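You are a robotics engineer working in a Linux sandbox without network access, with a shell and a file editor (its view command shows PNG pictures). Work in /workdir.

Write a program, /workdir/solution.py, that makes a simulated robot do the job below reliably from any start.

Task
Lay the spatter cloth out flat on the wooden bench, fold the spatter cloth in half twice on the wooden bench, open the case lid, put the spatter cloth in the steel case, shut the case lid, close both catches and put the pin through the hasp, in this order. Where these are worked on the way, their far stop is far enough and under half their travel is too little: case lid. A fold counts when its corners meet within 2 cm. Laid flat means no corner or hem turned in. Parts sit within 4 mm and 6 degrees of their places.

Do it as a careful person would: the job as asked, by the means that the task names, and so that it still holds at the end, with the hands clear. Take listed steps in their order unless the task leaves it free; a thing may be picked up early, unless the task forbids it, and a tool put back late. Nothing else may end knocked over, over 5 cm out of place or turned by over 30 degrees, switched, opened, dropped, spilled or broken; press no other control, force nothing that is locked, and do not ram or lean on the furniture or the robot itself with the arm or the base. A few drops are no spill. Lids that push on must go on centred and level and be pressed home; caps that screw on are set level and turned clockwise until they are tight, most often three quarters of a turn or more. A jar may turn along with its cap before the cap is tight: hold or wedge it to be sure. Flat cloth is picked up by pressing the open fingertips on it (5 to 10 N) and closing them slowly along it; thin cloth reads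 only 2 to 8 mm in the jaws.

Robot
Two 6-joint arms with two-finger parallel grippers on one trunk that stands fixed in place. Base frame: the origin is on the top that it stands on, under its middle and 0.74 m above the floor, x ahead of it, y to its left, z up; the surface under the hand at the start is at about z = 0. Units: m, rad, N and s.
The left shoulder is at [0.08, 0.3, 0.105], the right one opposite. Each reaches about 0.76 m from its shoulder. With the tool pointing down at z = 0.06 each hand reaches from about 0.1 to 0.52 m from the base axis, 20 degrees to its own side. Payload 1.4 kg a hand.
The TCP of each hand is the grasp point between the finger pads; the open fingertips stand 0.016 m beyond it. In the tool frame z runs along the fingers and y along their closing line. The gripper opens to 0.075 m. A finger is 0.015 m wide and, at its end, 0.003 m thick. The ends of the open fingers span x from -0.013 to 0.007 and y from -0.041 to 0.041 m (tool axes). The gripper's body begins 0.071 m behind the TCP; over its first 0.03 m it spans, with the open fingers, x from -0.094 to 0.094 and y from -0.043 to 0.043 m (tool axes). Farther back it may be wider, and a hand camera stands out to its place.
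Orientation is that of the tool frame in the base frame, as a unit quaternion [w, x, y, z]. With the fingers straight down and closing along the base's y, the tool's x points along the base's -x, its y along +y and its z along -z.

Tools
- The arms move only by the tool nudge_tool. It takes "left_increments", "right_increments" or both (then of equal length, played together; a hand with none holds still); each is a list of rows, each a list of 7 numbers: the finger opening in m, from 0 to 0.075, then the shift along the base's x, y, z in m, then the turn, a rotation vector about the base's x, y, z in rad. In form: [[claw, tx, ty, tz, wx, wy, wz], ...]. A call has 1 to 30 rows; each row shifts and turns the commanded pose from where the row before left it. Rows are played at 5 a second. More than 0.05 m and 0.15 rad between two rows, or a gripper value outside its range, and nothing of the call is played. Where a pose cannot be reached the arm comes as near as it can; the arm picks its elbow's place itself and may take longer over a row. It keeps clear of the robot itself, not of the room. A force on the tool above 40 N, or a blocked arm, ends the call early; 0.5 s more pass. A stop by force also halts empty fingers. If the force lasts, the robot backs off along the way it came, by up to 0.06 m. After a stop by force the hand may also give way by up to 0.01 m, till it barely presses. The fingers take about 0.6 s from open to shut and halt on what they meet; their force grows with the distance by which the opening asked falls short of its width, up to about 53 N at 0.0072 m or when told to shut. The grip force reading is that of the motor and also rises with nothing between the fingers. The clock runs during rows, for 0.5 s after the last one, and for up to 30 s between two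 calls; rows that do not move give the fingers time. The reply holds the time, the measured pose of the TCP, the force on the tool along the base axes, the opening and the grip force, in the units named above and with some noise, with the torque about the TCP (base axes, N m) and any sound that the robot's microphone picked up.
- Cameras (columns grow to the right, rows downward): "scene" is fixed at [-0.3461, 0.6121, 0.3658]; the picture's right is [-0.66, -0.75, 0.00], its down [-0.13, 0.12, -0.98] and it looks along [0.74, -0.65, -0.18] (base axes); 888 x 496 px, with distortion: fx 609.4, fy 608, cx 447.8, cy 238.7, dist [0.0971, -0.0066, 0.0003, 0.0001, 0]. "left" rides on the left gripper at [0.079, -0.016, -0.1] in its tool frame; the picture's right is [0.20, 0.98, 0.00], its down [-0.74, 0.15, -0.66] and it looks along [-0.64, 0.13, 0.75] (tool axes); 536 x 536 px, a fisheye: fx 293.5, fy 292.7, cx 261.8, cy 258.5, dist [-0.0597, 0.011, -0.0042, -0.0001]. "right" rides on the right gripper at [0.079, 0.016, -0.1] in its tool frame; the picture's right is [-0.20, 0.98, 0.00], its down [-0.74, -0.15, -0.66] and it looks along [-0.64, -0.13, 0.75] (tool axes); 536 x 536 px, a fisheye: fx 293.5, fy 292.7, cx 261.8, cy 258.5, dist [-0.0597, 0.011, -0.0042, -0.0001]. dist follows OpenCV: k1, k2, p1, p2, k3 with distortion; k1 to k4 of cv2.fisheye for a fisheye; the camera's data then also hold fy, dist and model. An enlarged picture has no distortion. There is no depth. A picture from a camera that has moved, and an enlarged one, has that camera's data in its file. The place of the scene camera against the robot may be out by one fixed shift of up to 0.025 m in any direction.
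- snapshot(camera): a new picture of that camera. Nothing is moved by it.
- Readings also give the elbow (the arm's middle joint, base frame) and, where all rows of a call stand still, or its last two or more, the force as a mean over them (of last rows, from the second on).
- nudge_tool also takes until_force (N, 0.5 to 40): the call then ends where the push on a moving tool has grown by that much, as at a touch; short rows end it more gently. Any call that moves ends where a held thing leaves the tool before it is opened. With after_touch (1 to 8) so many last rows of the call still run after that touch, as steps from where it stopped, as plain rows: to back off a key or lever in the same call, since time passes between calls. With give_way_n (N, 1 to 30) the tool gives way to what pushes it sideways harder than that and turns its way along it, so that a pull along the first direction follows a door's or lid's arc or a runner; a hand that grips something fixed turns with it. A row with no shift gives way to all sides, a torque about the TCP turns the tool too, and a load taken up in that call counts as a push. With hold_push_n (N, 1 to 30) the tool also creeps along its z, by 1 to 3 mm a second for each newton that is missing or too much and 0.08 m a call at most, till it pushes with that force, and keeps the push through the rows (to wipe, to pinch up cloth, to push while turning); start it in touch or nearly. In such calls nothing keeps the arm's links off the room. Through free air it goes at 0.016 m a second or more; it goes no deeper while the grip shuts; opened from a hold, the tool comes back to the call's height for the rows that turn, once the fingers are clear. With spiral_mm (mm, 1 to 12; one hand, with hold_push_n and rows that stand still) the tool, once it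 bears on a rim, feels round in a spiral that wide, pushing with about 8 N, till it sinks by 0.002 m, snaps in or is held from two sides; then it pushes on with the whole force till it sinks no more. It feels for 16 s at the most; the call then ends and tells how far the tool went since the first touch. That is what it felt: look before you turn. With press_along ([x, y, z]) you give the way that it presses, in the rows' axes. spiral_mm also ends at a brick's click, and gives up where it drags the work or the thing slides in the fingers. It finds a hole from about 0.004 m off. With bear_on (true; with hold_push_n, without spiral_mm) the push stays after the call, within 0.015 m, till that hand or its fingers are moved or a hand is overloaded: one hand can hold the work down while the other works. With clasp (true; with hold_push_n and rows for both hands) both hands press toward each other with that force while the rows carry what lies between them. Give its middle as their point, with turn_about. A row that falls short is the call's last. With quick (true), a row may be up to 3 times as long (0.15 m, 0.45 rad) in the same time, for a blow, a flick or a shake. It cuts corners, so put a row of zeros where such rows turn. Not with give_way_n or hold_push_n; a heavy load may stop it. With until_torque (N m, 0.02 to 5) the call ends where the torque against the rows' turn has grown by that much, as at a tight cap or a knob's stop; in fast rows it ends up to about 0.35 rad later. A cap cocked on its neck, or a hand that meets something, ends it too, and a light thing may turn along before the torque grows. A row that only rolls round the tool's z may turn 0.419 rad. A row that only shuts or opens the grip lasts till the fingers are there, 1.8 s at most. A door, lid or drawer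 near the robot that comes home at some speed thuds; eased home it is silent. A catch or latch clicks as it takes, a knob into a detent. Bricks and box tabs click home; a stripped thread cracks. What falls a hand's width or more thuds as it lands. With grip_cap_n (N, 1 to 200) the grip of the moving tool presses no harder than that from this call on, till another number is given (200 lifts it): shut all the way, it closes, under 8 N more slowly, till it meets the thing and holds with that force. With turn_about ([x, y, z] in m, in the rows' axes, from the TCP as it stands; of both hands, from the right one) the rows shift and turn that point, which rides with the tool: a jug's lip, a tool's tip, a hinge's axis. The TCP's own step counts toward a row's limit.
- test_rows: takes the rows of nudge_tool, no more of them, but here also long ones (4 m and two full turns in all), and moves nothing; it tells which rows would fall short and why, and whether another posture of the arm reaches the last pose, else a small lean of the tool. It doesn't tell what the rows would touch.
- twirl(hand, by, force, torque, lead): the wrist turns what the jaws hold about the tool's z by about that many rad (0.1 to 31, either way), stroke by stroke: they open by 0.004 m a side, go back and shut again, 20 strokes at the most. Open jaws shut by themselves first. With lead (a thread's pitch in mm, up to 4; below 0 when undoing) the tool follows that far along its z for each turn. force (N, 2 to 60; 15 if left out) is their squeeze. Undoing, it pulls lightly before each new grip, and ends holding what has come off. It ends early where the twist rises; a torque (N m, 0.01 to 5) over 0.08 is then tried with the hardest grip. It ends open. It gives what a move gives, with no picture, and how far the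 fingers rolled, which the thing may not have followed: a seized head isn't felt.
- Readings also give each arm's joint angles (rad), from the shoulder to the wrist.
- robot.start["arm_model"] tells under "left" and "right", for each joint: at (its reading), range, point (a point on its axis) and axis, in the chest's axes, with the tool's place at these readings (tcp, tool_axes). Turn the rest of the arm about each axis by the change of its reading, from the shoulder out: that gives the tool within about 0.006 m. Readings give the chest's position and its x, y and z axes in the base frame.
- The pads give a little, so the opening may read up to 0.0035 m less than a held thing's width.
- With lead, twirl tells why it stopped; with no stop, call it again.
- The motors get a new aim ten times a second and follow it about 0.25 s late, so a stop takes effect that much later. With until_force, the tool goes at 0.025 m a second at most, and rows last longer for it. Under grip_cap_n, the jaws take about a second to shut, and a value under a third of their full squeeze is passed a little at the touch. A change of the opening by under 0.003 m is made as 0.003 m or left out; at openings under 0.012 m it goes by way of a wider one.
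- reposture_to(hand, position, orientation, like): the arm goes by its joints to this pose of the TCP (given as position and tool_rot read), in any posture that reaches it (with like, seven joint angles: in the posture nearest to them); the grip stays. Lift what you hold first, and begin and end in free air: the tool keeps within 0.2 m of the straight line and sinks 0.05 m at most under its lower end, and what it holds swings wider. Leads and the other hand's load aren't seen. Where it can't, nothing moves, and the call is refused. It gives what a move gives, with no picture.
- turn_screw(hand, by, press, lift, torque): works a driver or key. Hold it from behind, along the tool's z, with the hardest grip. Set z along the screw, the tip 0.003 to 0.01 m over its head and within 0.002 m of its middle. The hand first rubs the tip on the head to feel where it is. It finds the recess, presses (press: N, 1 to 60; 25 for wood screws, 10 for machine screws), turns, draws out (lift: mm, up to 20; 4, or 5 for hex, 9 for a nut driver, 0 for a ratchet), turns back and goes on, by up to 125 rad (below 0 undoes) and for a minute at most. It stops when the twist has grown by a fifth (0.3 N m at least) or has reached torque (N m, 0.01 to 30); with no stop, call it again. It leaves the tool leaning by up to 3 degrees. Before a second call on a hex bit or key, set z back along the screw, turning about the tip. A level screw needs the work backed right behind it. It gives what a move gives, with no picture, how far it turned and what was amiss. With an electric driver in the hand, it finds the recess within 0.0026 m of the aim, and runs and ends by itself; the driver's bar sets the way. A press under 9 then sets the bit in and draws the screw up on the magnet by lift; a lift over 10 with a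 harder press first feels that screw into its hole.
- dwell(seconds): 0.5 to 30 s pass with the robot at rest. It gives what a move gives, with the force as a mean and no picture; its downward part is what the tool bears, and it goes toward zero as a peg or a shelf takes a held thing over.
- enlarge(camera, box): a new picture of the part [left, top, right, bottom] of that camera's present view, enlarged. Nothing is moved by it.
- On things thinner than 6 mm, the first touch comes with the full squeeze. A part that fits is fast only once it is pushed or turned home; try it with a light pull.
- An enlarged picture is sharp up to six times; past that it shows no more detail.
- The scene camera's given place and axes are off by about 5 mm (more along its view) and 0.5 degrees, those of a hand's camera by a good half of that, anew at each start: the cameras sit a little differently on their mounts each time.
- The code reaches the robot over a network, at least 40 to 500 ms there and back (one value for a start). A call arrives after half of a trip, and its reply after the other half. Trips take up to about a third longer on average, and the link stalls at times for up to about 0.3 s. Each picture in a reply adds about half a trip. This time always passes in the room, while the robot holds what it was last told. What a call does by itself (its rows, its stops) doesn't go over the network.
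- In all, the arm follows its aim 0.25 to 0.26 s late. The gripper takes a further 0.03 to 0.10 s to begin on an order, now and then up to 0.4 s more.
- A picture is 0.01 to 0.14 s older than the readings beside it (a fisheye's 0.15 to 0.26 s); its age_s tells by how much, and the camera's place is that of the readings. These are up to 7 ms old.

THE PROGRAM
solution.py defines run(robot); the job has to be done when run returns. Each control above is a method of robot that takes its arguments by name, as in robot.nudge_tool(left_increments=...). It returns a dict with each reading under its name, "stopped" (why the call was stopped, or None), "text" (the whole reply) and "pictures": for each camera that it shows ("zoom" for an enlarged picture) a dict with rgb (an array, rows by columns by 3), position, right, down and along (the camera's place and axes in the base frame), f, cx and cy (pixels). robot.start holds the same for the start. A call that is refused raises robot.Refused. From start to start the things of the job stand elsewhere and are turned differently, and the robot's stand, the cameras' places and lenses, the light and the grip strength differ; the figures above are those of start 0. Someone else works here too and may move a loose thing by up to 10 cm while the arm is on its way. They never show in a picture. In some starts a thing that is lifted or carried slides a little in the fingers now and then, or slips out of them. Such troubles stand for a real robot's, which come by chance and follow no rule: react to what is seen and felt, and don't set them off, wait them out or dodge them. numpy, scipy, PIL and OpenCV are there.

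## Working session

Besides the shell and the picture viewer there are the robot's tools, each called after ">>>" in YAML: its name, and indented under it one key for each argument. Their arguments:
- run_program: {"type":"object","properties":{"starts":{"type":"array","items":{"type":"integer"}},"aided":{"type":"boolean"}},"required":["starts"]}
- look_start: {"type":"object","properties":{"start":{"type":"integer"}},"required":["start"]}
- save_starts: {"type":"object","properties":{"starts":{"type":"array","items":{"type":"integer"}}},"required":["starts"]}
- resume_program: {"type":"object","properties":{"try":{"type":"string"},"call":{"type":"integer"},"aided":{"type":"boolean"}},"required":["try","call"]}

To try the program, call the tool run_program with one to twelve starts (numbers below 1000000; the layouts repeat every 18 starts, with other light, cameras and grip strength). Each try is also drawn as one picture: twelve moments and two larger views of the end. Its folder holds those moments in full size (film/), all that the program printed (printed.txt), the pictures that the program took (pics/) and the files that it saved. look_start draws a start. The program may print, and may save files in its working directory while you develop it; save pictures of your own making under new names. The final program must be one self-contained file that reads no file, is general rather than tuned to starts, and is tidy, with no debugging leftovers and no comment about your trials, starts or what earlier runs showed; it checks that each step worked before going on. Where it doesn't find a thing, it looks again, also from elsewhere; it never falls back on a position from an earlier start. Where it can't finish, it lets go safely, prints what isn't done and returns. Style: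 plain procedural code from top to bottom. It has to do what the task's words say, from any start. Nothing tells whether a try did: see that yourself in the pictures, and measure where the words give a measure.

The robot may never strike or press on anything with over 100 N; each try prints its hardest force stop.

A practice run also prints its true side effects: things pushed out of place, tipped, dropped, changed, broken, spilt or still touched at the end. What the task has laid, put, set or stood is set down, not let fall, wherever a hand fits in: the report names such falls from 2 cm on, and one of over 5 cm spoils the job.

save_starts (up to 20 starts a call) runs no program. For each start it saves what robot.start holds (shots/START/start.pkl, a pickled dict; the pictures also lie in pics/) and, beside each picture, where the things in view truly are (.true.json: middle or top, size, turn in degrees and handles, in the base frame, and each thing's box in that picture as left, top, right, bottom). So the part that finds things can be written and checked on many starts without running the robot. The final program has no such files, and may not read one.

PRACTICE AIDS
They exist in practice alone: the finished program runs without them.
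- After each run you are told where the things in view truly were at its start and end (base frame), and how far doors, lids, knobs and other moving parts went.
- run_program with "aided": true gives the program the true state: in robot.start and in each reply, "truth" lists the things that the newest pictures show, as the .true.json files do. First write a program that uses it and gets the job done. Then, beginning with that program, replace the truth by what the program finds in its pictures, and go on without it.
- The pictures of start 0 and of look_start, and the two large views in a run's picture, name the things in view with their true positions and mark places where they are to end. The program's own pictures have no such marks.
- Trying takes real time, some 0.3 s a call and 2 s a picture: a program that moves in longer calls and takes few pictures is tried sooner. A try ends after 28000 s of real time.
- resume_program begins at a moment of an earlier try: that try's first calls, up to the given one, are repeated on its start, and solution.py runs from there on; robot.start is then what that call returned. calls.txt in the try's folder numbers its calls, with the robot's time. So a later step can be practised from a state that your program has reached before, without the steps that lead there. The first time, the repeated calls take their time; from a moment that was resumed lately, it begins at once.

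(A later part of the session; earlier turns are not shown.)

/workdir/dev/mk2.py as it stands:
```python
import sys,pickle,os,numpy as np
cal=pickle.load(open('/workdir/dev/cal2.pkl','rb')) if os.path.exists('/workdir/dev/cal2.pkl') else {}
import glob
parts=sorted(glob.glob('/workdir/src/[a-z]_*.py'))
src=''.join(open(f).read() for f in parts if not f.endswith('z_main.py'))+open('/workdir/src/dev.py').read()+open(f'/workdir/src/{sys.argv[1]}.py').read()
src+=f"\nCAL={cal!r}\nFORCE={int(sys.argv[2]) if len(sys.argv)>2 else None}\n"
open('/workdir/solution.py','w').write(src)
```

```bash
cd /workdir/dev; python mk2.py x13 1; timeout 500 python fake.py 1 2>&1 | tail -3 | cut -c1-900; python mk2.py x13
```

```text
Failed: time

1 sim 624 cpu 101 ['[328 t=579 w=97] turn 1.374 0.006825', '[344 t=608 w=100] STATE flat 0.9 0.002 [[-0.12,-0.2,0.001],[0.05,-0.25,0.001],[0.0,-0.39,0.001],[-0.12,-0.47,0.001]] pairs mm [177.0,144.0,270.0,149.0,225.0,278.0]', '[344 t=608 w=100] flat? 0.3207 [1.5828,1.0463,0.6945,0.8883] [0.1428,0.1859,0.1602,0.1927]', '[344 t=608 w=101] ends 0.1865 c0:68 1.406 0 c3:35 1.13 0', '[344 t=608 w=101] turned 0 0', '[344 t=608 w=101] turn 1.374 0.006827']
```

>>> run_program:
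  starts: [0,1,2,3,4,7,8,9,10,12,13,17]
  aided: true

```text
start 0: the program ran to its end; ended at 496 s after 259 calls; force stops 0; side effects: none; picture: runs/021_start0/film.png
truly, at the start (base frame, m): spatter cloth middle [0.361, -0.178, 0.016], its own corners [[0.397, -0.097, 0.001], [0.461, -0.24, 0.001], [0.394, -0.152, 0.048], [0.254, -0.112, 0.001]], 30% lying open; wooden bench top [0.295, 0.2, 0.0], turned 90.0 degrees; case lid middle [0.37, 0.088, 0.054], turned to -0.0 degrees (shut 0.0, open 102.0); steel case top [0.37, 0.095, 0.004], turned 0.0 degrees; locking pin middle [0.114, 0.11, 0.008], turned 70.0 degrees; bracket rib middle [0.435, 0.34, 0.041], turned -90.0 degrees; clamp nut middle [0.345, 0.332, 0.022], turned -90.0 degrees; clamp strap middle [0.375, 0.39, 0.025], turned -90.0 degrees; clamp nut middle [0.27, 0.332, 0.022], turned -90.0 degrees; clamp strap middle [0.375, 0.446, 0.025], turned -90.0 degrees; box leaflet middle [0.589, -0.31, 0.133], turned -90.0 degrees; heel pin middle [0.26, 0.39, 0.025], turned -90.0 degrees; stop pin middle [0.2, 0.334, 0.035], turned -90.0 degrees; heel pin middle [0.26, 0.446, 0.025], turned -90.0 degrees; tee weld sample middle [0.295, -0.465, 0.022], turned -90.0 degrees; steel case middle [0.356, 0.083, 0.025], turned 0.0 degrees
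truly, at the end (base frame, m): spatter cloth middle [0.395, 0.109, 0.02], its own corners [[0.381, 0.052, 0.005], [0.413, 0.028, 0.005], [0.325, 0.068, 0.005], [0.323, 0.106, 0.005]], 23% lying open; wooden bench top [0.295, 0.2, 0.0], turned 90.0 degrees; case lid middle [0.37, 0.239, 0.168], turned to 102.0 degrees (shut 0.0, open 102.0); steel case top [0.37, 0.095, 0.004], turned 0.0 degrees; locking pin middle [0.114, 0.11, 0.008], turned 70.0 degrees; far case catch middle [0.44, -0.053, 0.03], turned to 50.0 degrees (shut 0.0, open 50.0); stop pin middle [0.2, 0.334, 0.035], turned -90.0 degrees; clamp nut middle [0.27, 0.332, 0.022], turned -90.0 degrees; near case catch middle [0.3, -0.053, 0.03], turned to 50.0 degrees (shut 0.0, open 50.0); heel pin middle [0.26, 0.39, 0.025], turned -90.0 degrees; stop pin middle [0.2, 0.39, 0.035], turned -90.0 degrees; clamp nut middle [0.345, 0.332, 0.022], turned -90.0 degrees; heel pin middle [0.26, 0.446, 0.025], turned -90.0 degrees; stop pin middle [0.2, 0.446, 0.035], turned -90.0 degrees; clamp strap middle [0.375, 0.39, 0.025], turned -90.0 degrees; bracket rib middle [0.435, 0.34, 0.041], turned -90.0 degrees
truly, parts that move: case lid turns from 0 (shut) to 102 (open) degrees: -0 at the start, -0 to 102 on the way, 102 at the end; near case catch turns from 0 (shut) to 50 (open) degrees: 50 at the start, 50 to 50 on the way, 50 at the end; far case catch turns from 0 (shut) to 50 (open) degrees: 50 at the start, 50 to 50 on the way, 50 at the end

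start 1: the program ran to its end; ended at 646 s after 301 calls; force stops 0; side effects: none; picture: runs/021_start1/film.png
truly, at the start (base frame, m): spatter cloth middle [0.239, -0.253, 0.018], its own corners [[0.292, -0.187, 0.001], [0.304, -0.342, 0.001], [0.251, -0.241, 0.054], [0.171, -0.159, 0.001]], 29% lying open; wooden bench top [0.245, 0.2, 0.0], turned 90.0 degrees; case lid middle [0.32, 0.088, 0.054], turned to -0.0 degrees (shut 0.0, open 102.0); steel case top [0.32, 0.095, 0.004], turned 0.0 degrees; locking pin middle [0.138, 0.087, 0.008], turned -28.0 degrees; bracket rib middle [0.385, 0.34, 0.041], turned -90.0 degrees; box leaflet middle [0.539, -0.31, 0.133], turned -90.0 degrees; clamp nut middle [0.295, 0.332, 0.022], turned -90.0 degrees; clamp strap middle [0.325, 0.39, 0.025], turned -90.0 degrees; clamp strap middle [0.325, 0.446, 0.025], turned -90.0 degrees; clamp nut middle [0.22, 0.332, 0.022], turned -90.0 degrees; heel pin middle [0.21, 0.39, 0.025], turned -90.0 degrees; steel case middle [0.306, 0.083, 0.025], turned 0.0 degrees; tee weld sample middle [0.245, -0.465, 0.022], turned -90.0 degrees; heel pin middle [0.21, 0.446, 0.025], turned -90.0 degrees; far case catch middle [0.39, -0.053, 0.03], turned to 50.0 degrees (shut 0.0, open 50.0)
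truly, at the end (base frame, m): spatter cloth middle [0.343, -0.231, 0.006], its own corners [[0.298, -0.084, 0.001], [0.293, -0.09, 0.006], [0.294, -0.38, 0.007], [0.276, -0.366, 0.001]], 47% lying open; wooden bench top [0.245, 0.2, 0.0], turned 90.0 degrees; case lid middle [0.32, 0.088, 0.054], turned to -0.0 degrees (shut 0.0, open 102.0); locking pin middle [0.138, 0.087, 0.008], turned -28.0 degrees; tee weld sample middle [0.245, -0.465, 0.022], turned -90.0 degrees; clamp nut middle [0.295, 0.332, 0.022], turned -90.0 degrees; clamp nut middle [0.22, 0.332, 0.022], turned -90.0 degrees; butt weld sample middle [0.16, -0.439, 0.018], turned -90.0 degrees; stop pin middle [0.15, 0.334, 0.035], turned -90.0 degrees; bracket rib middle [0.385, 0.34, 0.041], turned -90.0 degrees; corner weld sample middle [0.245, -0.545, 0.022], turned -90.0 degrees; lap weld sample middle [0.16, -0.502, 0.018], turned -90.0 degrees; box leaflet middle [0.539, -0.31, 0.133], turned -90.0 degrees; pipe weld sample middle [0.16, -0.568, 0.022], turned -90.0 degrees; steel case middle [0.306, 0.083, 0.025], turned 0.0 degrees; near case catch middle [0.25, -0.053, 0.03], turned to 50.0 degrees (shut 0.0, open 50.0)
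truly, parts that move: case lid turns from 0 (shut) to 102 (open) degrees: -0 at the start, -0 to -0 on the way, -0 at the end; far case catch turns from 0 (shut) to 50 (open) degrees: 50 at the start, 50 to 50 on the way, 50 at the end; near case catch turns from 0 (shut) to 50 (open) degrees: 50 at the start, 50 to 50 on the way, 50 at the end
(mask); note('bundle',sides,mask.sum()/9e4,in_case(box).round(3)); return mask,box,sides
                             ~~~~~~^^^^^^^^
  File "solution.py", line 1609, in survey
    if S.reply['clock']>600: raise Failed('time')
                             ^^^^^^^^^^^^^^^^^^^^
<run_path>.Failed: time

start 2: the program ran to its end; ended at 499 s after 293 calls; force stops 0; side effects: bc lid is still touched; picture: runs/021_start2/film.png
truly, at the start (base frame, m): spatter cloth middle [0.256, -0.228, 0.018], its own corners [[0.28, -0.148, 0.001], [0.352, -0.274, 0.001], [0.302, -0.223, 0.034], [0.147, -0.174, 0.001]], 28% lying open; wooden bench top [0.245, 0.2, 0.0], turned 90.0 degrees; case lid middle [0.32, 0.088, 0.054], turned to -0.0 degrees (shut 0.0, open 102.0); steel case top [0.32, 0.095, 0.004], turned 0.0 degrees; locking pin middle [0.157, -0.052, 0.008], turned -169.0 degrees; bracket rib middle [0.385, 0.34, 0.041], turned -90.0 degrees; box leaflet middle [0.539, -0.31, 0.133], turned -90.0 degrees; clamp nut middle [0.295, 0.332, 0.022], turned -90.0 degrees; clamp strap middle [0.325, 0.39, 0.025], turned -90.0 degrees; clamp strap middle [0.325, 0.446, 0.025], turned -90.0 degrees; clamp nut middle [0.22, 0.332, 0.022], turned -90.0 degrees; heel pin middle [0.21, 0.39, 0.025], turned -90.0 degrees; steel case middle [0.306, 0.083, 0.025], turned 0.0 degrees; tee weld sample middle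 [0.245, -0.465, 0.022], turned -90.0 degrees; heel pin middle [0.21, 0.446, 0.025], turned -90.0 degrees; far case catch middle [0.39, -0.053, 0.03], turned to 50.0 degrees (shut 0.0, open 50.0)
truly, at the end (base frame, m): spatter cloth middle [0.329, 0.119, 0.026], its own corners [[0.322, 0.041, 0.005], [0.377, 0.079, 0.005], [0.311, 0.051, 0.005], [0.296, 0.057, 0.005]], 20% lying open; wooden bench top [0.245, 0.2, 0.0], turned 90.0 degrees; case lid middle [0.32, 0.237, 0.169], turned to 100.8 degrees (shut 0.0, open 102.0); steel case top [0.32, 0.095, 0.004], turned 0.0 degrees; locking pin middle [0.156, -0.053, 0.008], turned -169.0 degrees; clamp nut middle [0.295, 0.332, 0.022], turned -90.0 degrees; clamp nut middle [0.22, 0.332, 0.022], turned -90.0 degrees; heel pin middle [0.21, 0.39, 0.025], turned -90.0 degrees; stop pin middle [0.15, 0.334, 0.035], turned -90.0 degrees; clamp strap middle [0.325, 0.39, 0.025], turned -90.0 degrees; near case catch middle [0.25, -0.053, 0.03], turned to 50.0 degrees (shut 0.0, open 50.0); bracket rib middle [0.385, 0.34, 0.041], turned -90.0 degrees; stop pin middle [0.15, 0.39, 0.035], turned -90.0 degrees; heel pin middle [0.21, 0.446, 0.025], turned -90.0 degrees; clamp strap middle [0.325, 0.446, 0.025], turned -90.0 degrees; far case catch middle [0.39, -0.053, 0.03], turned to 50.0 degrees (shut 0.0, open 50.0)
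truly, parts that move: case lid turns from 0 (shut) to 102 (open) degrees: -0 at the start, -0 to 102 on the way, 100.8 at the end; far case catch turns from 0 (shut) to 50 (open) degrees: 50 at the start, 50 to 50 on the way, 50 at the end; near case catch turns from 0 (shut) to 50 (open) degrees: 50 at the start, 50 to 50 on the way, 50 at the end

start 3: the program ran to its end; ended at 622 s after 295 calls; force stops 0; side effects: none; picture: runs/021_start3/film.png
truly, at the start (base frame, m): spatter cloth middle [0.31, -0.273, 0.018], its own corners [[0.346, -0.193, 0.001], [0.409, -0.331, 0.001], [0.328, -0.26, 0.047], [0.194, -0.226, 0.001]], 29% lying open; wooden bench top [0.295, 0.15, 0.0], turned 90.0 degrees; case lid middle [0.37, 0.038, 0.054], turned to -0.0 degrees (shut 0.0, open 102.0); steel case top [0.37, 0.045, 0.004], turned 0.0 degrees; locking pin middle [0.133, 0.003, 0.008], turned -171.0 degrees; bracket rib middle [0.435, 0.29, 0.041], turned -90.0 degrees; clamp strap middle [0.375, 0.34, 0.025], turned -90.0 degrees; clamp nut middle [0.345, 0.282, 0.022], turned -90.0 degrees; clamp strap middle [0.375, 0.396, 0.025], turned -90.0 degrees; clamp nut middle [0.27, 0.282, 0.022], turned -90.0 degrees; heel pin middle [0.26, 0.34, 0.025], turned -90.0 degrees; heel pin middle [0.26, 0.396, 0.025], turned -90.0 degrees; box leaflet middle [0.589, -0.36, 0.133], turned -90.0 degrees; stop pin middle [0.2, 0.284, 0.035], turned -90.0 degrees; stop pin middle [0.2, 0.34, 0.035], turned -90.0 degrees; far case catch middle [0.44, -0.103, 0.03], turned to 50.0 degrees (shut 0.0, open 50.0)
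truly, at the end (base frame, m): spatter cloth middle [0.234, -0.281, 0.009], its own corners [[0.132, -0.163, 0.005], [0.33, -0.136, 0.001], [0.193, -0.295, 0.004], [0.152, -0.429, 0.001]], 48% lying open; wooden bench top [0.295, 0.15, 0.0], turned 90.0 degrees; case lid middle [0.37, 0.038, 0.054], turned to -0.0 degrees (shut 0.0, open 102.0); locking pin middle [0.133, 0.003, 0.008], turned -171.0 degrees; heel pin middle [0.26, 0.34, 0.025], turned -90.0 degrees; stop pin middle [0.2, 0.34, 0.035], turned -90.0 degrees; stop pin middle [0.2, 0.284, 0.035], turned -90.0 degrees; clamp nut middle [0.27, 0.282, 0.022], turned -90.0 degrees; heel pin middle [0.26, 0.396, 0.025], turned -90.0 degrees; stop pin middle [0.2, 0.396, 0.035], turned -90.0 degrees; clamp nut middle [0.345, 0.282, 0.022], turned -90.0 degrees; clamp strap middle [0.375, 0.34, 0.025], turned -90.0 degrees; clamp strap middle [0.375, 0.396, 0.025], turned -90.0 degrees; near case catch middle [0.3, -0.103, 0.03], turned to 50.0 degrees (shut 0.0, open 50.0); bracket rib middle [0.435, 0.29, 0.041], turned -90.0 degrees; butt weld sample middle [0.21, -0.489, 0.018], turned -90.0 degrees
truly, parts that move: case lid turns from 0 (shut) to 102 (open) degrees: -0 at the start, -0 to -0 on the way, -0 at the end; far case catch turns from 0 (shut) to 50 (open) degrees: 50 at the start, 50 to 50 on the way, 50 at the end; near case catch turns from 0 (shut) to 50 (open) degrees: 50 at the start, 50 to 50 on the way, 50 at the end
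 1620, in lay_flat
    views, mask = survey(in_room(far - CLOTH / 2, LANE))
                  ~~~~~~^^^^^^^^^^^^^^^^^^^^^^^^^^^^^^^^
  File "solution.py", line 1609, in survey
    if S.reply['clock']>600: raise Failed('time')
                             ^^^^^^^^^^^^^^^^^^^^
<run_path>.Failed: time

start 4: the program ran to its end; ended at 618 s after 331 calls; force stops 0; side effects: none; picture: runs/021_start4/film.png
truly, at the start (base frame, m): spatter cloth middle [0.399, -0.202, 0.018], its own corners [[0.433, -0.127, 0.005], [0.494, -0.268, 0.001], [0.456, -0.222, 0.032], [0.278, -0.161, 0.001]], 29% lying open; wooden bench top [0.345, 0.2, 0.0], turned 90.0 degrees; case lid middle [0.42, 0.088, 0.054], turned to -0.0 degrees (shut 0.0, open 102.0); locking pin middle [0.189, 0.137, 0.008], turned 63.0 degrees; clamp nut middle [0.395, 0.332, 0.022], turned -90.0 degrees; bracket rib middle [0.485, 0.34, 0.041], turned -90.0 degrees; clamp nut middle [0.32, 0.332, 0.022], turned -90.0 degrees; clamp strap middle [0.425, 0.39, 0.025], turned -90.0 degrees; heel pin middle [0.31, 0.39, 0.025], turned -90.0 degrees; stop pin middle [0.25, 0.334, 0.035], turned -90.0 degrees; clamp strap middle [0.425, 0.446, 0.025], turned -90.0 degrees; stop pin middle [0.25, 0.39, 0.035], turned -90.0 degrees; heel pin middle [0.31, 0.446, 0.025], turned -90.0 degrees; tee weld sample middle [0.345, -0.465, 0.022], turned -90.0 degrees; butt weld sample middle [0.26, -0.439, 0.018], turned -90.0 degrees; stop pin middle [0.25, 0.446, 0.035], turned -90.0 degrees
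truly, at the end (base frame, m): spatter cloth middle [0.366, -0.224, 0.004], its own corners [[0.295, -0.061, 0.001], [0.268, -0.364, 0.001], [0.317, -0.381, 0.008], [0.305, -0.1, 0.02]], 54% lying open; wooden bench top [0.345, 0.2, 0.0], turned 90.0 degrees; case lid middle [0.42, 0.088, 0.054], turned to -0.0 degrees (shut 0.0, open 102.0); locking pin middle [0.189, 0.137, 0.008], turned 63.0 degrees; tee weld sample middle [0.345, -0.465, 0.022], turned -90.0 degrees; butt weld sample middle [0.26, -0.439, 0.018], turned -90.0 degrees; stop pin middle [0.25, 0.334, 0.035], turned -90.0 degrees; lap weld sample middle [0.26, -0.502, 0.018], turned -90.0 degrees; clamp nut middle [0.32, 0.332, 0.022], turned -90.0 degrees; corner weld sample middle [0.345, -0.545, 0.022], turned -90.0 degrees; clamp nut middle [0.395, 0.332, 0.022], turned -90.0 degrees; pipe weld sample middle [0.26, -0.568, 0.022], turned -90.0 degrees; box leaflet middle [0.639, -0.31, 0.133], turned -90.0 degrees; bracket rib middle [0.485, 0.34, 0.041], turned -90.0 degrees; near case catch middle [0.35, -0.053, 0.03], turned to 50.0 degrees (shut 0.0, open 50.0); steel case middle [0.406, 0.083, 0.025], turned 0.0 degrees
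truly, parts that move: case lid turns from 0 (shut) to 102 (open) degrees: -0 at the start, -0 to -0 on the way, -0 at the end; near case catch turns from 0 (shut) to 50 (open) degrees: 50 at the start, 50 to 50 on the way, 50 at the end; far case catch turns from 0 (shut) to 50 (open) degrees: 50 at the start, 50 to 50 on the way, 50 at the end
 1620, in lay_flat
    views, mask = survey(in_room(far - CLOTH / 2, LANE))
                  ~~~~~~^^^^^^^^^^^^^^^^^^^^^^^^^^^^^^^^
  File "solution.py", line 1609, in survey
    if S.reply['clock']>600: raise Failed('time')
                             ^^^^^^^^^^^^^^^^^^^^
<run_path>.Failed: time

start 7: the program ran to its end; ended at 362 s after 205 calls; force stops 0; side effects: none; picture: runs/021_start7/film.png
truly, at the start (base frame, m): spatter cloth middle [0.381, -0.283, 0.021], its own corners [[0.446, -0.232, 0.002], [0.417, -0.383, 0.001], [0.398, -0.347, 0.066], [0.313, -0.163, 0.004]], 28% lying open; wooden bench top [0.345, 0.15, 0.0], turned 90.0 degrees; case lid middle [0.42, 0.038, 0.054], turned to -0.0 degrees (shut 0.0, open 102.0); steel case top [0.42, 0.045, 0.004], turned 0.0 degrees; locking pin middle [0.248, 0.154, 0.008], turned 152.0 degrees; clamp nut middle [0.395, 0.282, 0.022], turned -90.0 degrees; clamp strap middle [0.425, 0.34, 0.025], turned -90.0 degrees; bracket rib middle [0.485, 0.29, 0.041], turned -90.0 degrees; clamp nut middle [0.32, 0.282, 0.022], turned -90.0 degrees; heel pin middle [0.31, 0.34, 0.025], turned -90.0 degrees; clamp strap middle [0.425, 0.396, 0.025], turned -90.0 degrees; heel pin middle [0.31, 0.396, 0.025], turned -90.0 degrees; stop pin middle [0.25, 0.284, 0.035], turned -90.0 degrees; stop pin middle [0.25, 0.34, 0.035], turned -90.0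 degrees; stop pin middle [0.25, 0.396, 0.035], turned -90.0 degrees; near case catch middle [0.35, -0.103, 0.03], turned to 50.0 degrees (shut 0.0, open 50.0)
truly, at the end (base frame, m): spatter cloth middle [0.346, -0.294, 0.004], its own corners [[0.312, -0.145, 0.017], [0.282, -0.142, 0.001], [0.282, -0.448, 0.001], [0.289, -0.432, 0.004]], 46% lying open; case lid middle [0.42, 0.038, 0.054], turned to -0.0 degrees (shut 0.0, open 102.0); locking pin middle [0.248, 0.154, 0.008], turned 152.0 degrees; stop pin middle [0.25, 0.34, 0.035], turned -90.0 degrees; stop pin middle [0.25, 0.284, 0.035], turned -90.0 degrees; stop pin middle [0.25, 0.396, 0.035], turned -90.0 degrees; heel pin middle [0.31, 0.34, 0.025], turned -90.0 degrees; clamp nut middle [0.32, 0.282, 0.022], turned -90.0 degrees; clamp nut middle [0.395, 0.282, 0.022], turned -90.0 degrees; near case catch middle [0.35, -0.103, 0.03], turned to 50.0 degrees (shut 0.0, open 50.0); clamp strap middle [0.425, 0.34, 0.025], turned -90.0 degrees; clamp strap middle [0.425, 0.396, 0.025], turned -90.0 degrees; bracket rib middle [0.485, 0.29, 0.041], turned -90.0 degrees; butt weld sample middle [0.26, -0.489, 0.018], turned -90.0 degrees; far case catch middle [0.49, -0.103, 0.03], turned to 50.0 degrees (shut 0.0, open 50.0); tee weld sample middle [0.345, -0.515, 0.022], turned -90.0 degrees
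truly, parts that move: case lid turns from 0 (shut) to 102 (open) degrees: -0 at the start, -0 to -0 on the way, -0 at the end; near case catch turns from 0 (shut) to 50 (open) degrees: 50 at the start, 50 to 50 on the way, 50 at the end; far case catch turns from 0 (shut) to 50 (open) degrees: 50 at the start, 50 to 50 on the way, 50 at the end

start 8: the program ran to its end; ended at 627 s after 345 calls; force stops 0; side effects: none; picture: runs/021_start8/film.png
truly, at the start (base frame, m): spatter cloth middle [0.272, -0.174, 0.015], its own corners [[0.309, -0.096, 0.001], [0.373, -0.231, 0.002], [0.261, -0.129, 0.036], [0.171, -0.112, 0.001]], 30% lying open; wooden bench top [0.245, 0.25, 0.0], turned 90.0 degrees; case lid middle [0.32, 0.138, 0.054], turned to -0.0 degrees (shut 0.0, open 102.0); steel case top [0.32, 0.145, 0.004], turned 0.0 degrees; locking pin middle [0.156, 0.009, 0.008], turned -34.0 degrees; bracket rib middle [0.385, 0.39, 0.041], turned -90.0 degrees; box leaflet middle [0.539, -0.26, 0.133], turned -90.0 degrees; clamp nut middle [0.295, 0.382, 0.022], turned -90.0 degrees; clamp strap middle [0.325, 0.44, 0.025], turned -90.0 degrees; steel case middle [0.306, 0.133, 0.025], turned 0.0 degrees; clamp nut middle [0.22, 0.382, 0.022], turned -90.0 degrees; tee weld sample middle [0.245, -0.415, 0.022], turned -90.0 degrees; clamp strap middle [0.325, 0.496, 0.025], turned -90.0 degrees; heel pin middle [0.21, 0.44, 0.025], turned -90.0 degrees; corner weld sample middle [0.245, -0.495, 0.022], turned -90.0 degrees; stop pin middle [0.15, 0.384, 0.035], turned -90.0 degrees
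truly, at the end (base frame, m): spatter cloth middle [0.353, -0.183, 0.007], its own corners [[0.274, -0.079, 0.012], [0.274, -0.325, 0.001], [0.333, -0.33, 0.007], [0.339, -0.046, 0.011]], 48% lying open; wooden bench top [0.245, 0.25, 0.0], turned 90.0 degrees; case lid middle [0.32, 0.138, 0.054], turned to -0.0 degrees (shut 0.0, open 102.0); locking pin middle [0.156, 0.009, 0.008], turned -34.0 degrees; tee weld sample middle [0.245, -0.415, 0.022], turned -90.0 degrees; box leaflet middle [0.539, -0.26, 0.133], turned -90.0 degrees; clamp nut middle [0.295, 0.382, 0.022], turned -90.0 degrees; clamp nut middle [0.22, 0.382, 0.022], turned -90.0 degrees; stop pin middle [0.15, 0.384, 0.035], turned -90.0 degrees; bracket rib middle [0.385, 0.39, 0.041], turned -90.0 degrees; heel pin middle [0.21, 0.44, 0.025], turned -90.0 degrees; clamp strap middle [0.325, 0.44, 0.025], turned -90.0 degrees; stop pin middle [0.15, 0.44, 0.035], turned -90.0 degrees; corner weld sample middle [0.245, -0.495, 0.022], turned -90.0 degrees; butt weld sample middle [0.16, -0.389, 0.018], turned -90.0 degrees; heel pin middle [0.21, 0.496, 0.025], turned -90.0 degrees
truly, parts that move: case lid turns from 0 (shut) to 102 (open) degrees: -0 at the start, -0 to -0 on the way, -0 at the end; near case catch turns from 0 (shut) to 50 (open) degrees: 50 at the start, 50 to 50 on the way, 50 at the end; far case catch turns from 0 (shut) to 50 (open) degrees: 50 at the start, 50 to 50 on the way, 50 at the end
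 1620, in lay_flat
    views, mask = survey(in_room(far - CLOTH / 2, LANE))
                  ~~~~~~^^^^^^^^^^^^^^^^^^^^^^^^^^^^^^^^
  File "solution.py", line 1609, in survey
    if S.reply['clock']>600: raise Failed('time')
                             ^^^^^^^^^^^^^^^^^^^^
<run_path>.Failed: time

start 9: the program ran to its end; ended at 682 s after 346 calls; force stops 0; side effects: none; picture: runs/021_start9/film.png
truly, at the start (base frame, m): spatter cloth middle [0.333, -0.223, 0.017], its own corners [[0.349, -0.159, 0.001], [0.426, -0.289, 0.001], [0.328, -0.169, 0.022], [0.223, -0.171, 0.001]], 27% lying open; wooden bench top [0.295, 0.2, 0.0], turned 90.0 degrees; case lid middle [0.37, 0.088, 0.054], turned to -0.0 degrees (shut 0.0, open 102.0); steel case top [0.37, 0.095, 0.004], turned 0.0 degrees; locking pin middle [0.316, -0.084, 0.008], turned -116.0 degrees; bracket rib middle [0.435, 0.34, 0.041], turned -90.0 degrees; clamp nut middle [0.345, 0.332, 0.022], turned -90.0 degrees; clamp strap middle [0.375, 0.39, 0.025], turned -90.0 degrees; clamp nut middle [0.27, 0.332, 0.022], turned -90.0 degrees; clamp strap middle [0.375, 0.446, 0.025], turned -90.0 degrees; heel pin middle [0.26, 0.39, 0.025], turned -90.0 degrees; box leaflet middle [0.589, -0.31, 0.133], turned -90.0 degrees; stop pin middle [0.2, 0.334, 0.035], turned -90.0 degrees; heel pin middle [0.26, 0.446, 0.025], turned -90.0 degrees; tee weld sample middle [0.295, -0.465, 0.022], turned -90.0 degrees; stop pin middle [0.2, 0.39, 0.035], turned -90.0 degrees
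truly, at the end (base frame, m): spatter cloth middle [0.324, -0.233, 0.005], its own corners [[0.274, -0.381, 0.009], [0.263, -0.092, 0.003], [0.264, -0.077, 0.001], [0.263, -0.38, 0.007]], 47% lying open; case lid middle [0.37, 0.088, 0.054], turned to -0.0 degrees (shut 0.0, open 102.0); locking pin middle [0.319, -0.077, 0.008], turned -116.0 degrees; tee weld sample middle [0.295, -0.465, 0.022], turned -90.0 degrees; butt weld sample middle [0.21, -0.439, 0.018], turned -90.0 degrees; stop pin middle [0.2, 0.334, 0.035], turned -90.0 degrees; clamp nut middle [0.27, 0.332, 0.022], turned -90.0 degrees; lap weld sample middle [0.21, -0.502, 0.018], turned -90.0 degrees; heel pin middle [0.26, 0.39, 0.025], turned -90.0 degrees; stop pin middle [0.2, 0.39, 0.035], turned -90.0 degrees; clamp nut middle [0.345, 0.332, 0.022], turned -90.0 degrees; corner weld sample middle [0.295, -0.545, 0.022], turned -90.0 degrees; heel pin middle [0.26, 0.446, 0.025], turned -90.0 degrees; stop pin middle [0.2, 0.446, 0.035], turned -90.0 degrees; clamp strap middle [0.375, 0.39, 0.025], turned -90.0 degrees; bracket rib middle [0.435, 0.34, 0.041], turned -90.0 degrees
truly, parts that move: case lid turns from 0 (shut) to 102 (open) degrees: -0 at the start, -0 to -0 on the way, -0 at the end; near case catch turns from 0 (shut) to 50 (open) degrees: 50 at the start, 50 to 50 on the way, 50 at the end; far case catch turns from 0 (shut) to 50 (open) degrees: 50 at the start, 50 to 50 on the way, 50 at the end
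(mask); note('bundle',sides,mask.sum()/9e4,in_case(box).round(3)); return mask,box,sides
                             ~~~~~~^^^^^^^^
  File "solution.py", line 1609, in survey
    if S.reply['clock']>600: raise Failed('time')
                             ^^^^^^^^^^^^^^^^^^^^
<run_path>.Failed: time

start 10: the program ran to its end; ended at 582 s after 350 calls; force stops 1, the hardest at 40 N; side effects: none; picture: runs/021_start10/film.png
truly, at the start (base frame, m): spatter cloth middle [0.332, -0.211, 0.019], its own corners [[0.383, -0.148, 0.001], [0.397, -0.301, 0.001], [0.374, -0.216, 0.053], [0.266, -0.121, 0.001]], 27% lying open; wooden bench top [0.345, 0.2, 0.0], turned 90.0 degrees; case lid middle [0.42, 0.088, 0.054], turned to -0.0 degrees (shut 0.0, open 102.0); steel case top [0.42, 0.095, 0.004], turned 0.0 degrees; clamp nut middle [0.395, 0.332, 0.022], turned -90.0 degrees; bracket rib middle [0.485, 0.34, 0.041], turned -90.0 degrees; clamp nut middle [0.32, 0.332, 0.022], turned -90.0 degrees; clamp strap middle [0.425, 0.39, 0.025], turned -90.0 degrees; heel pin middle [0.31, 0.39, 0.025], turned -90.0 degrees; stop pin middle [0.25, 0.334, 0.035], turned -90.0 degrees; clamp strap middle [0.425, 0.446, 0.025], turned -90.0 degrees; stop pin middle [0.25, 0.39, 0.035], turned -90.0 degrees; heel pin middle [0.31, 0.446, 0.025], turned -90.0 degrees; tee weld sample middle [0.345, -0.465, 0.022], turned -90.0 degrees; butt weld sample middle [0.26, -0.439, 0.018], turned -90.0 degrees; stop pin middle [0.25, 0.446, 0.035], turned -90.0 degrees
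truly, at the end (base frame, m): spatter cloth middle [0.322, -0.164, 0.016], its own corners [[0.262, -0.257, 0.005], [0.391, -0.086, 0.026], [0.218, -0.158, 0.001], [0.254, -0.268, 0.005]], 28% lying open; wooden bench top [0.345, 0.2, 0.0], turned 90.0 degrees; case lid middle [0.42, 0.239, 0.168], turned to 102.0 degrees (shut 0.0, open 102.0); locking pin middle [0.121, 0.057, 0.008], turned 117.0 degrees; clamp nut middle [0.32, 0.332, 0.022], turned -90.0 degrees; near case catch middle [0.35, -0.053, 0.03], turned to 50.0 degrees (shut 0.0, open 50.0); clamp nut middle [0.395, 0.332, 0.022], turned -90.0 degrees; clamp strap middle [0.425, 0.39, 0.025], turned -90.0 degrees; clamp strap middle [0.425, 0.446, 0.025], turned -90.0 degrees; butt weld sample middle [0.26, -0.439, 0.018], turned -90.0 degrees; bracket rib middle [0.485, 0.34, 0.041], turned -90.0 degrees; far case catch middle [0.49, -0.053, 0.03], turned to 50.0 degrees (shut 0.0, open 50.0); tee weld sample middle [0.345, -0.465, 0.022], turned -90.0 degrees; steel case middle [0.406, 0.084, 0.025], turned 0.0 degrees; lap weld sample middle [0.26, -0.502, 0.018], turned -90.0 degrees; corner weld sample middle [0.345, -0.545, 0.022], turned -90.0 degrees
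truly, parts that move: case lid turns from 0 (shut) to 102 (open) degrees: -0 at the start, -0 to 102 on the way, 102 at the end; near case catch turns from 0 (shut) to 50 (open) degrees: 50 at the start, 50 to 50 on the way, 50 at the end; far case catch turns from 0 (shut) to 50 (open) degrees: 50 at the start, 50 to 50 on the way, 50 at the end

start 12: the program ran to its end; ended at 394 s after 190 calls; force stops 0; side effects: none; picture: runs/021_start12/film.png
truly, at the start (base frame, m): spatter cloth middle [0.366, -0.316, 0.015], its own corners [[0.4, -0.227, 0.001], [0.465, -0.373, 0.002], [0.353, -0.283, 0.035], [0.268, -0.251, 0.001]], 31% lying open; wooden bench top [0.345, 0.15, 0.0], turned 90.0 degrees; case lid middle [0.42, 0.038, 0.054], turned to -0.0 degrees (shut 0.0, open 102.0); steel case top [0.42, 0.045, 0.004], turned 0.0 degrees; locking pin middle [0.244, 0.079, 0.008], turned 52.0 degrees; clamp nut middle [0.395, 0.282, 0.022], turned -90.0 degrees; clamp strap middle [0.425, 0.34, 0.025], turned -90.0 degrees; bracket rib middle [0.485, 0.29, 0.041], turned -90.0 degrees; clamp nut middle [0.32, 0.282, 0.022], turned -90.0 degrees; heel pin middle [0.31, 0.34, 0.025], turned -90.0 degrees; clamp strap middle [0.425, 0.396, 0.025], turned -90.0 degrees; heel pin middle [0.31, 0.396, 0.025], turned -90.0 degrees; stop pin middle [0.25, 0.284, 0.035], turned -90.0 degrees; stop pin middle [0.25, 0.34, 0.035], turned -90.0 degrees; stop pin middle [0.25, 0.396, 0.035], turned -90.0 degrees; near case catch middle [0.35, -0.103, 0.03], turned to 50.0 degrees (shut 0.0, open 50.0)
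truly, at the end (base frame, m): spatter cloth middle [0.322, -0.297, 0.006], its own corners [[0.25, -0.157, 0.001], [0.284, -0.151, 0.001], [0.256, -0.449, 0.001], [0.26, -0.421, 0.001]], 44% lying open; case lid middle [0.42, 0.038, 0.054], turned to -0.0 degrees (shut 0.0, open 102.0); steel case top [0.42, 0.045, 0.004], turned 0.0 degrees; locking pin middle [0.244, 0.079, 0.008], turned 52.0 degrees; stop pin middle [0.25, 0.34, 0.035], turned -90.0 degrees; stop pin middle [0.25, 0.284, 0.035], turned -90.0 degrees; heel pin middle [0.31, 0.34, 0.025], turned -90.0 degrees; clamp nut middle [0.32, 0.282, 0.022], turned -90.0 degrees; heel pin middle [0.31, 0.396, 0.025], turned -90.0 degrees; clamp nut middle [0.395, 0.282, 0.022], turned -90.0 degrees; near case catch middle [0.35, -0.103, 0.03], turned to 50.0 degrees (shut 0.0, open 50.0); clamp strap middle [0.425, 0.34, 0.025], turned -90.0 degrees; clamp strap middle [0.425, 0.396, 0.025], turned -90.0 degrees; bracket rib middle [0.485, 0.29, 0.041], turned -90.0 degrees; far case catch middle [0.49, -0.103, 0.03], turned to 50.0 degrees (shut 0.0, open 50.0); butt weld sample middle [0.26, -0.489, 0.018], turned -90.0 degrees
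truly, parts that move: case lid turns from 0 (shut) to 102 (open) degrees: -0 at the start, -0 to -0 on the way, -0 at the end; near case catch turns from 0 (shut) to 50 (open) degrees: 50 at the start, 50 to 50 on the way, 50 at the end; far case catch turns from 0 (shut) to 50 (open) degrees: 50 at the start, 50 to 50 on the way, 50 at the end

start 13: the program ran to its end; ended at 635 s after 343 calls; force stops 0; side effects: none; picture: runs/021_start13/film.png
truly, at the start (base frame, m): spatter cloth middle [0.361, -0.21, 0.019], its own corners [[0.395, -0.155, 0.001], [0.424, -0.295, 0.001], [0.381, -0.17, 0.022], [0.274, -0.135, 0.001]], 24% lying open; wooden bench top [0.295, 0.25, 0.0], turned 90.0 degrees; case lid middle [0.37, 0.138, 0.054], turned to -0.0 degrees (shut 0.0, open 102.0); steel case top [0.37, 0.145, 0.004], turned 0.0 degrees; locking pin middle [0.31, -0.034, 0.008], turned -85.0 degrees; bracket rib middle [0.435, 0.39, 0.041], turned -90.0 degrees; clamp nut middle [0.345, 0.382, 0.022], turned -90.0 degrees; clamp strap middle [0.375, 0.44, 0.025], turned -90.0 degrees; clamp nut middle [0.27, 0.382, 0.022], turned -90.0 degrees; tee weld sample middle [0.295, -0.415, 0.022], turned -90.0 degrees; steel case middle [0.356, 0.133, 0.025], turned 0.0 degrees; box leaflet middle [0.589, -0.26, 0.133], turned -90.0 degrees; heel pin middle [0.26, 0.44, 0.025], turned -90.0 degrees; clamp strap middle [0.375, 0.496, 0.025], turned -90.0 degrees; butt weld sample middle [0.21, -0.389, 0.018], turned -90.0 degrees; stop pin middle [0.2, 0.384, 0.035], turned -90.0 degrees
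truly, at the end (base frame, m): spatter cloth middle [0.258, -0.098, 0.011], its own corners [[0.159, 0.023, 0.001], [0.39, -0.021, 0.001], [0.275, -0.293, 0.001], [0.199, -0.139, 0.001]], 52% lying open; wooden bench top [0.295, 0.25, 0.0], turned 90.0 degrees; case lid middle [0.37, 0.138, 0.054], turned to -0.0 degrees (shut 0.0, open 102.0); locking pin middle [0.306, 0.011, 0.007], turned -85.0 degrees; butt weld sample middle [0.21, -0.389, 0.018], turned -90.0 degrees; tee weld sample middle [0.295, -0.415, 0.022], turned -90.0 degrees; lap weld sample middle [0.21, -0.452, 0.018], turned -90.0 degrees; stop pin middle [0.2, 0.384, 0.035], turned -90.0 degrees; clamp nut middle [0.27, 0.382, 0.022], turned -90.0 degrees; clamp nut middle [0.345, 0.382, 0.022], turned -90.0 degrees; heel pin middle [0.26, 0.44, 0.025], turned -90.0 degrees; stop pin middle [0.2, 0.44, 0.035], turned -90.0 degrees; corner weld sample middle [0.295, -0.495, 0.022], turned -90.0 degrees; clamp strap middle [0.375, 0.44, 0.025], turned -90.0 degrees; pipe weld sample middle [0.21, -0.518, 0.022], turned -90.0 degrees; heel pin middle [0.26, 0.496, 0.025], turned -90.0 degrees
truly, parts that move: case lid turns from 0 (shut) to 102 (open) degrees: -0 at the start, -0 to -0 on the way, -0 at the end; near case catch turns from 0 (shut) to 50 (open) degrees: 50 at the start, 50 to 50 on the way, 50 at the end; far case catch turns from 0 (shut) to 50 (open) degrees: 50 at the start, 50 to 50 on the way, 50 at the end
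 1620, in lay_flat
    views, mask = survey(in_room(far - CLOTH / 2, LANE))
                  ~~~~~~^^^^^^^^^^^^^^^^^^^^^^^^^^^^^^^^
  File "solution.py", line 1609, in survey
    if S.reply['clock']>600: raise Failed('time')
                             ^^^^^^^^^^^^^^^^^^^^
<run_path>.Failed: time

start 17: the program ran to its end; ended at 606 s after 309 calls; force stops 0; side effects: none; picture: runs/021_start17/film.png
truly, at the start (base frame, m): spatter cloth middle [0.3, -0.147, 0.019], its own corners [[0.337, -0.094, 0.001], [0.374, -0.229, 0.001], [0.361, -0.15, 0.062], [0.203, -0.057, 0.001]], 27% lying open; wooden bench top [0.245, 0.3, 0.0], turned 90.0 degrees; case lid middle [0.32, 0.188, 0.054], turned to -0.0 degrees (shut 0.0, open 102.0); steel case top [0.32, 0.195, 0.004], turned 0.0 degrees; locking pin middle [0.078, 0.104, 0.008], turned -110.0 degrees; bracket rib middle [0.385, 0.44, 0.041], turned -90.0 degrees; box leaflet middle [0.539, -0.21, 0.133], turned -90.0 degrees; steel case middle [0.306, 0.183, 0.025], turned 0.0 degrees; clamp nut middle [0.295, 0.432, 0.022], turned -90.0 degrees; tee weld sample middle [0.245, -0.365, 0.022], turned -90.0 degrees; clamp strap middle [0.325, 0.49, 0.025], turned -90.0 degrees; corner weld sample middle [0.245, -0.445, 0.022], turned -90.0 degrees; clamp nut middle [0.22, 0.432, 0.022], turned -90.0 degrees; far case catch middle [0.39, 0.047, 0.03], turned to 50.0 degrees (shut 0.0, open 50.0); butt weld sample middle [0.16, -0.339, 0.018], turned -90.0 degrees; clamp strap middle [0.325, 0.546, 0.025], turned -90.0 degrees
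truly, at the end (base frame, m): spatter cloth middle [0.356, -0.137, 0.015], its own corners [[0.332, -0.227, 0.001], [0.392, -0.228, 0.003], [0.264, -0.171, 0.006], [0.276, -0.189, 0.001]], 28% lying open; case lid middle [0.32, 0.188, 0.054], turned to -0.0 degrees (shut 0.0, open 102.0); locking pin middle [0.078, 0.104, 0.008], turned -110.0 degrees; tee weld sample middle [0.245, -0.365, 0.022], turned -90.0 degrees; clamp nut middle [0.295, 0.432, 0.022], turned -90.0 degrees; clamp nut middle [0.22, 0.432, 0.022], turned -90.0 degrees; butt weld sample middle [0.16, -0.339, 0.018], turned -90.0 degrees; corner weld sample middle [0.245, -0.445, 0.022], turned -90.0 degrees; lap weld sample middle [0.16, -0.402, 0.018], turned -90.0 degrees; stop pin middle [0.15, 0.434, 0.035], turned -90.0 degrees; steel case middle [0.306, 0.183, 0.025], turned 0.0 degrees; bracket rib middle [0.385, 0.44, 0.041], turned -90.0 degrees; heel pin middle [0.21, 0.49, 0.025], turned -90.0 degrees; clamp strap middle [0.325, 0.49, 0.025], turned -90.0 degrees; pipe weld sample middle [0.16, -0.468, 0.022], turned -90.0 degrees; stop pin middle [0.15, 0.49, 0.035], turned -90.0 degrees
truly, parts that move: case lid turns from 0 (shut) to 102 (open) degrees: -0 at the start, -0 to -0 on the way, -0 at the end; far case catch turns from 0 (shut) to 50 (open) degrees: 50 at the start, 50 to 50 on the way, 50 at the end; near case catch turns from 0 (shut) to 50 (open) degrees: 50 at the start, 50 to 50 on the way, 50 at the end

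  File "solution.py", line 1302, in swing_lid
    tips, R = best_path("left", options, 0.012, case=False)
              ~~~~~~~~~^^^^^^^^^^^^^^^^^^^^^^^^^^^^^^^^^^^^
  File "solution.py", line 1291, in best_path
    raise Failed("a place is out of reach")
<run_path>.Failed: a place is out of reach
```

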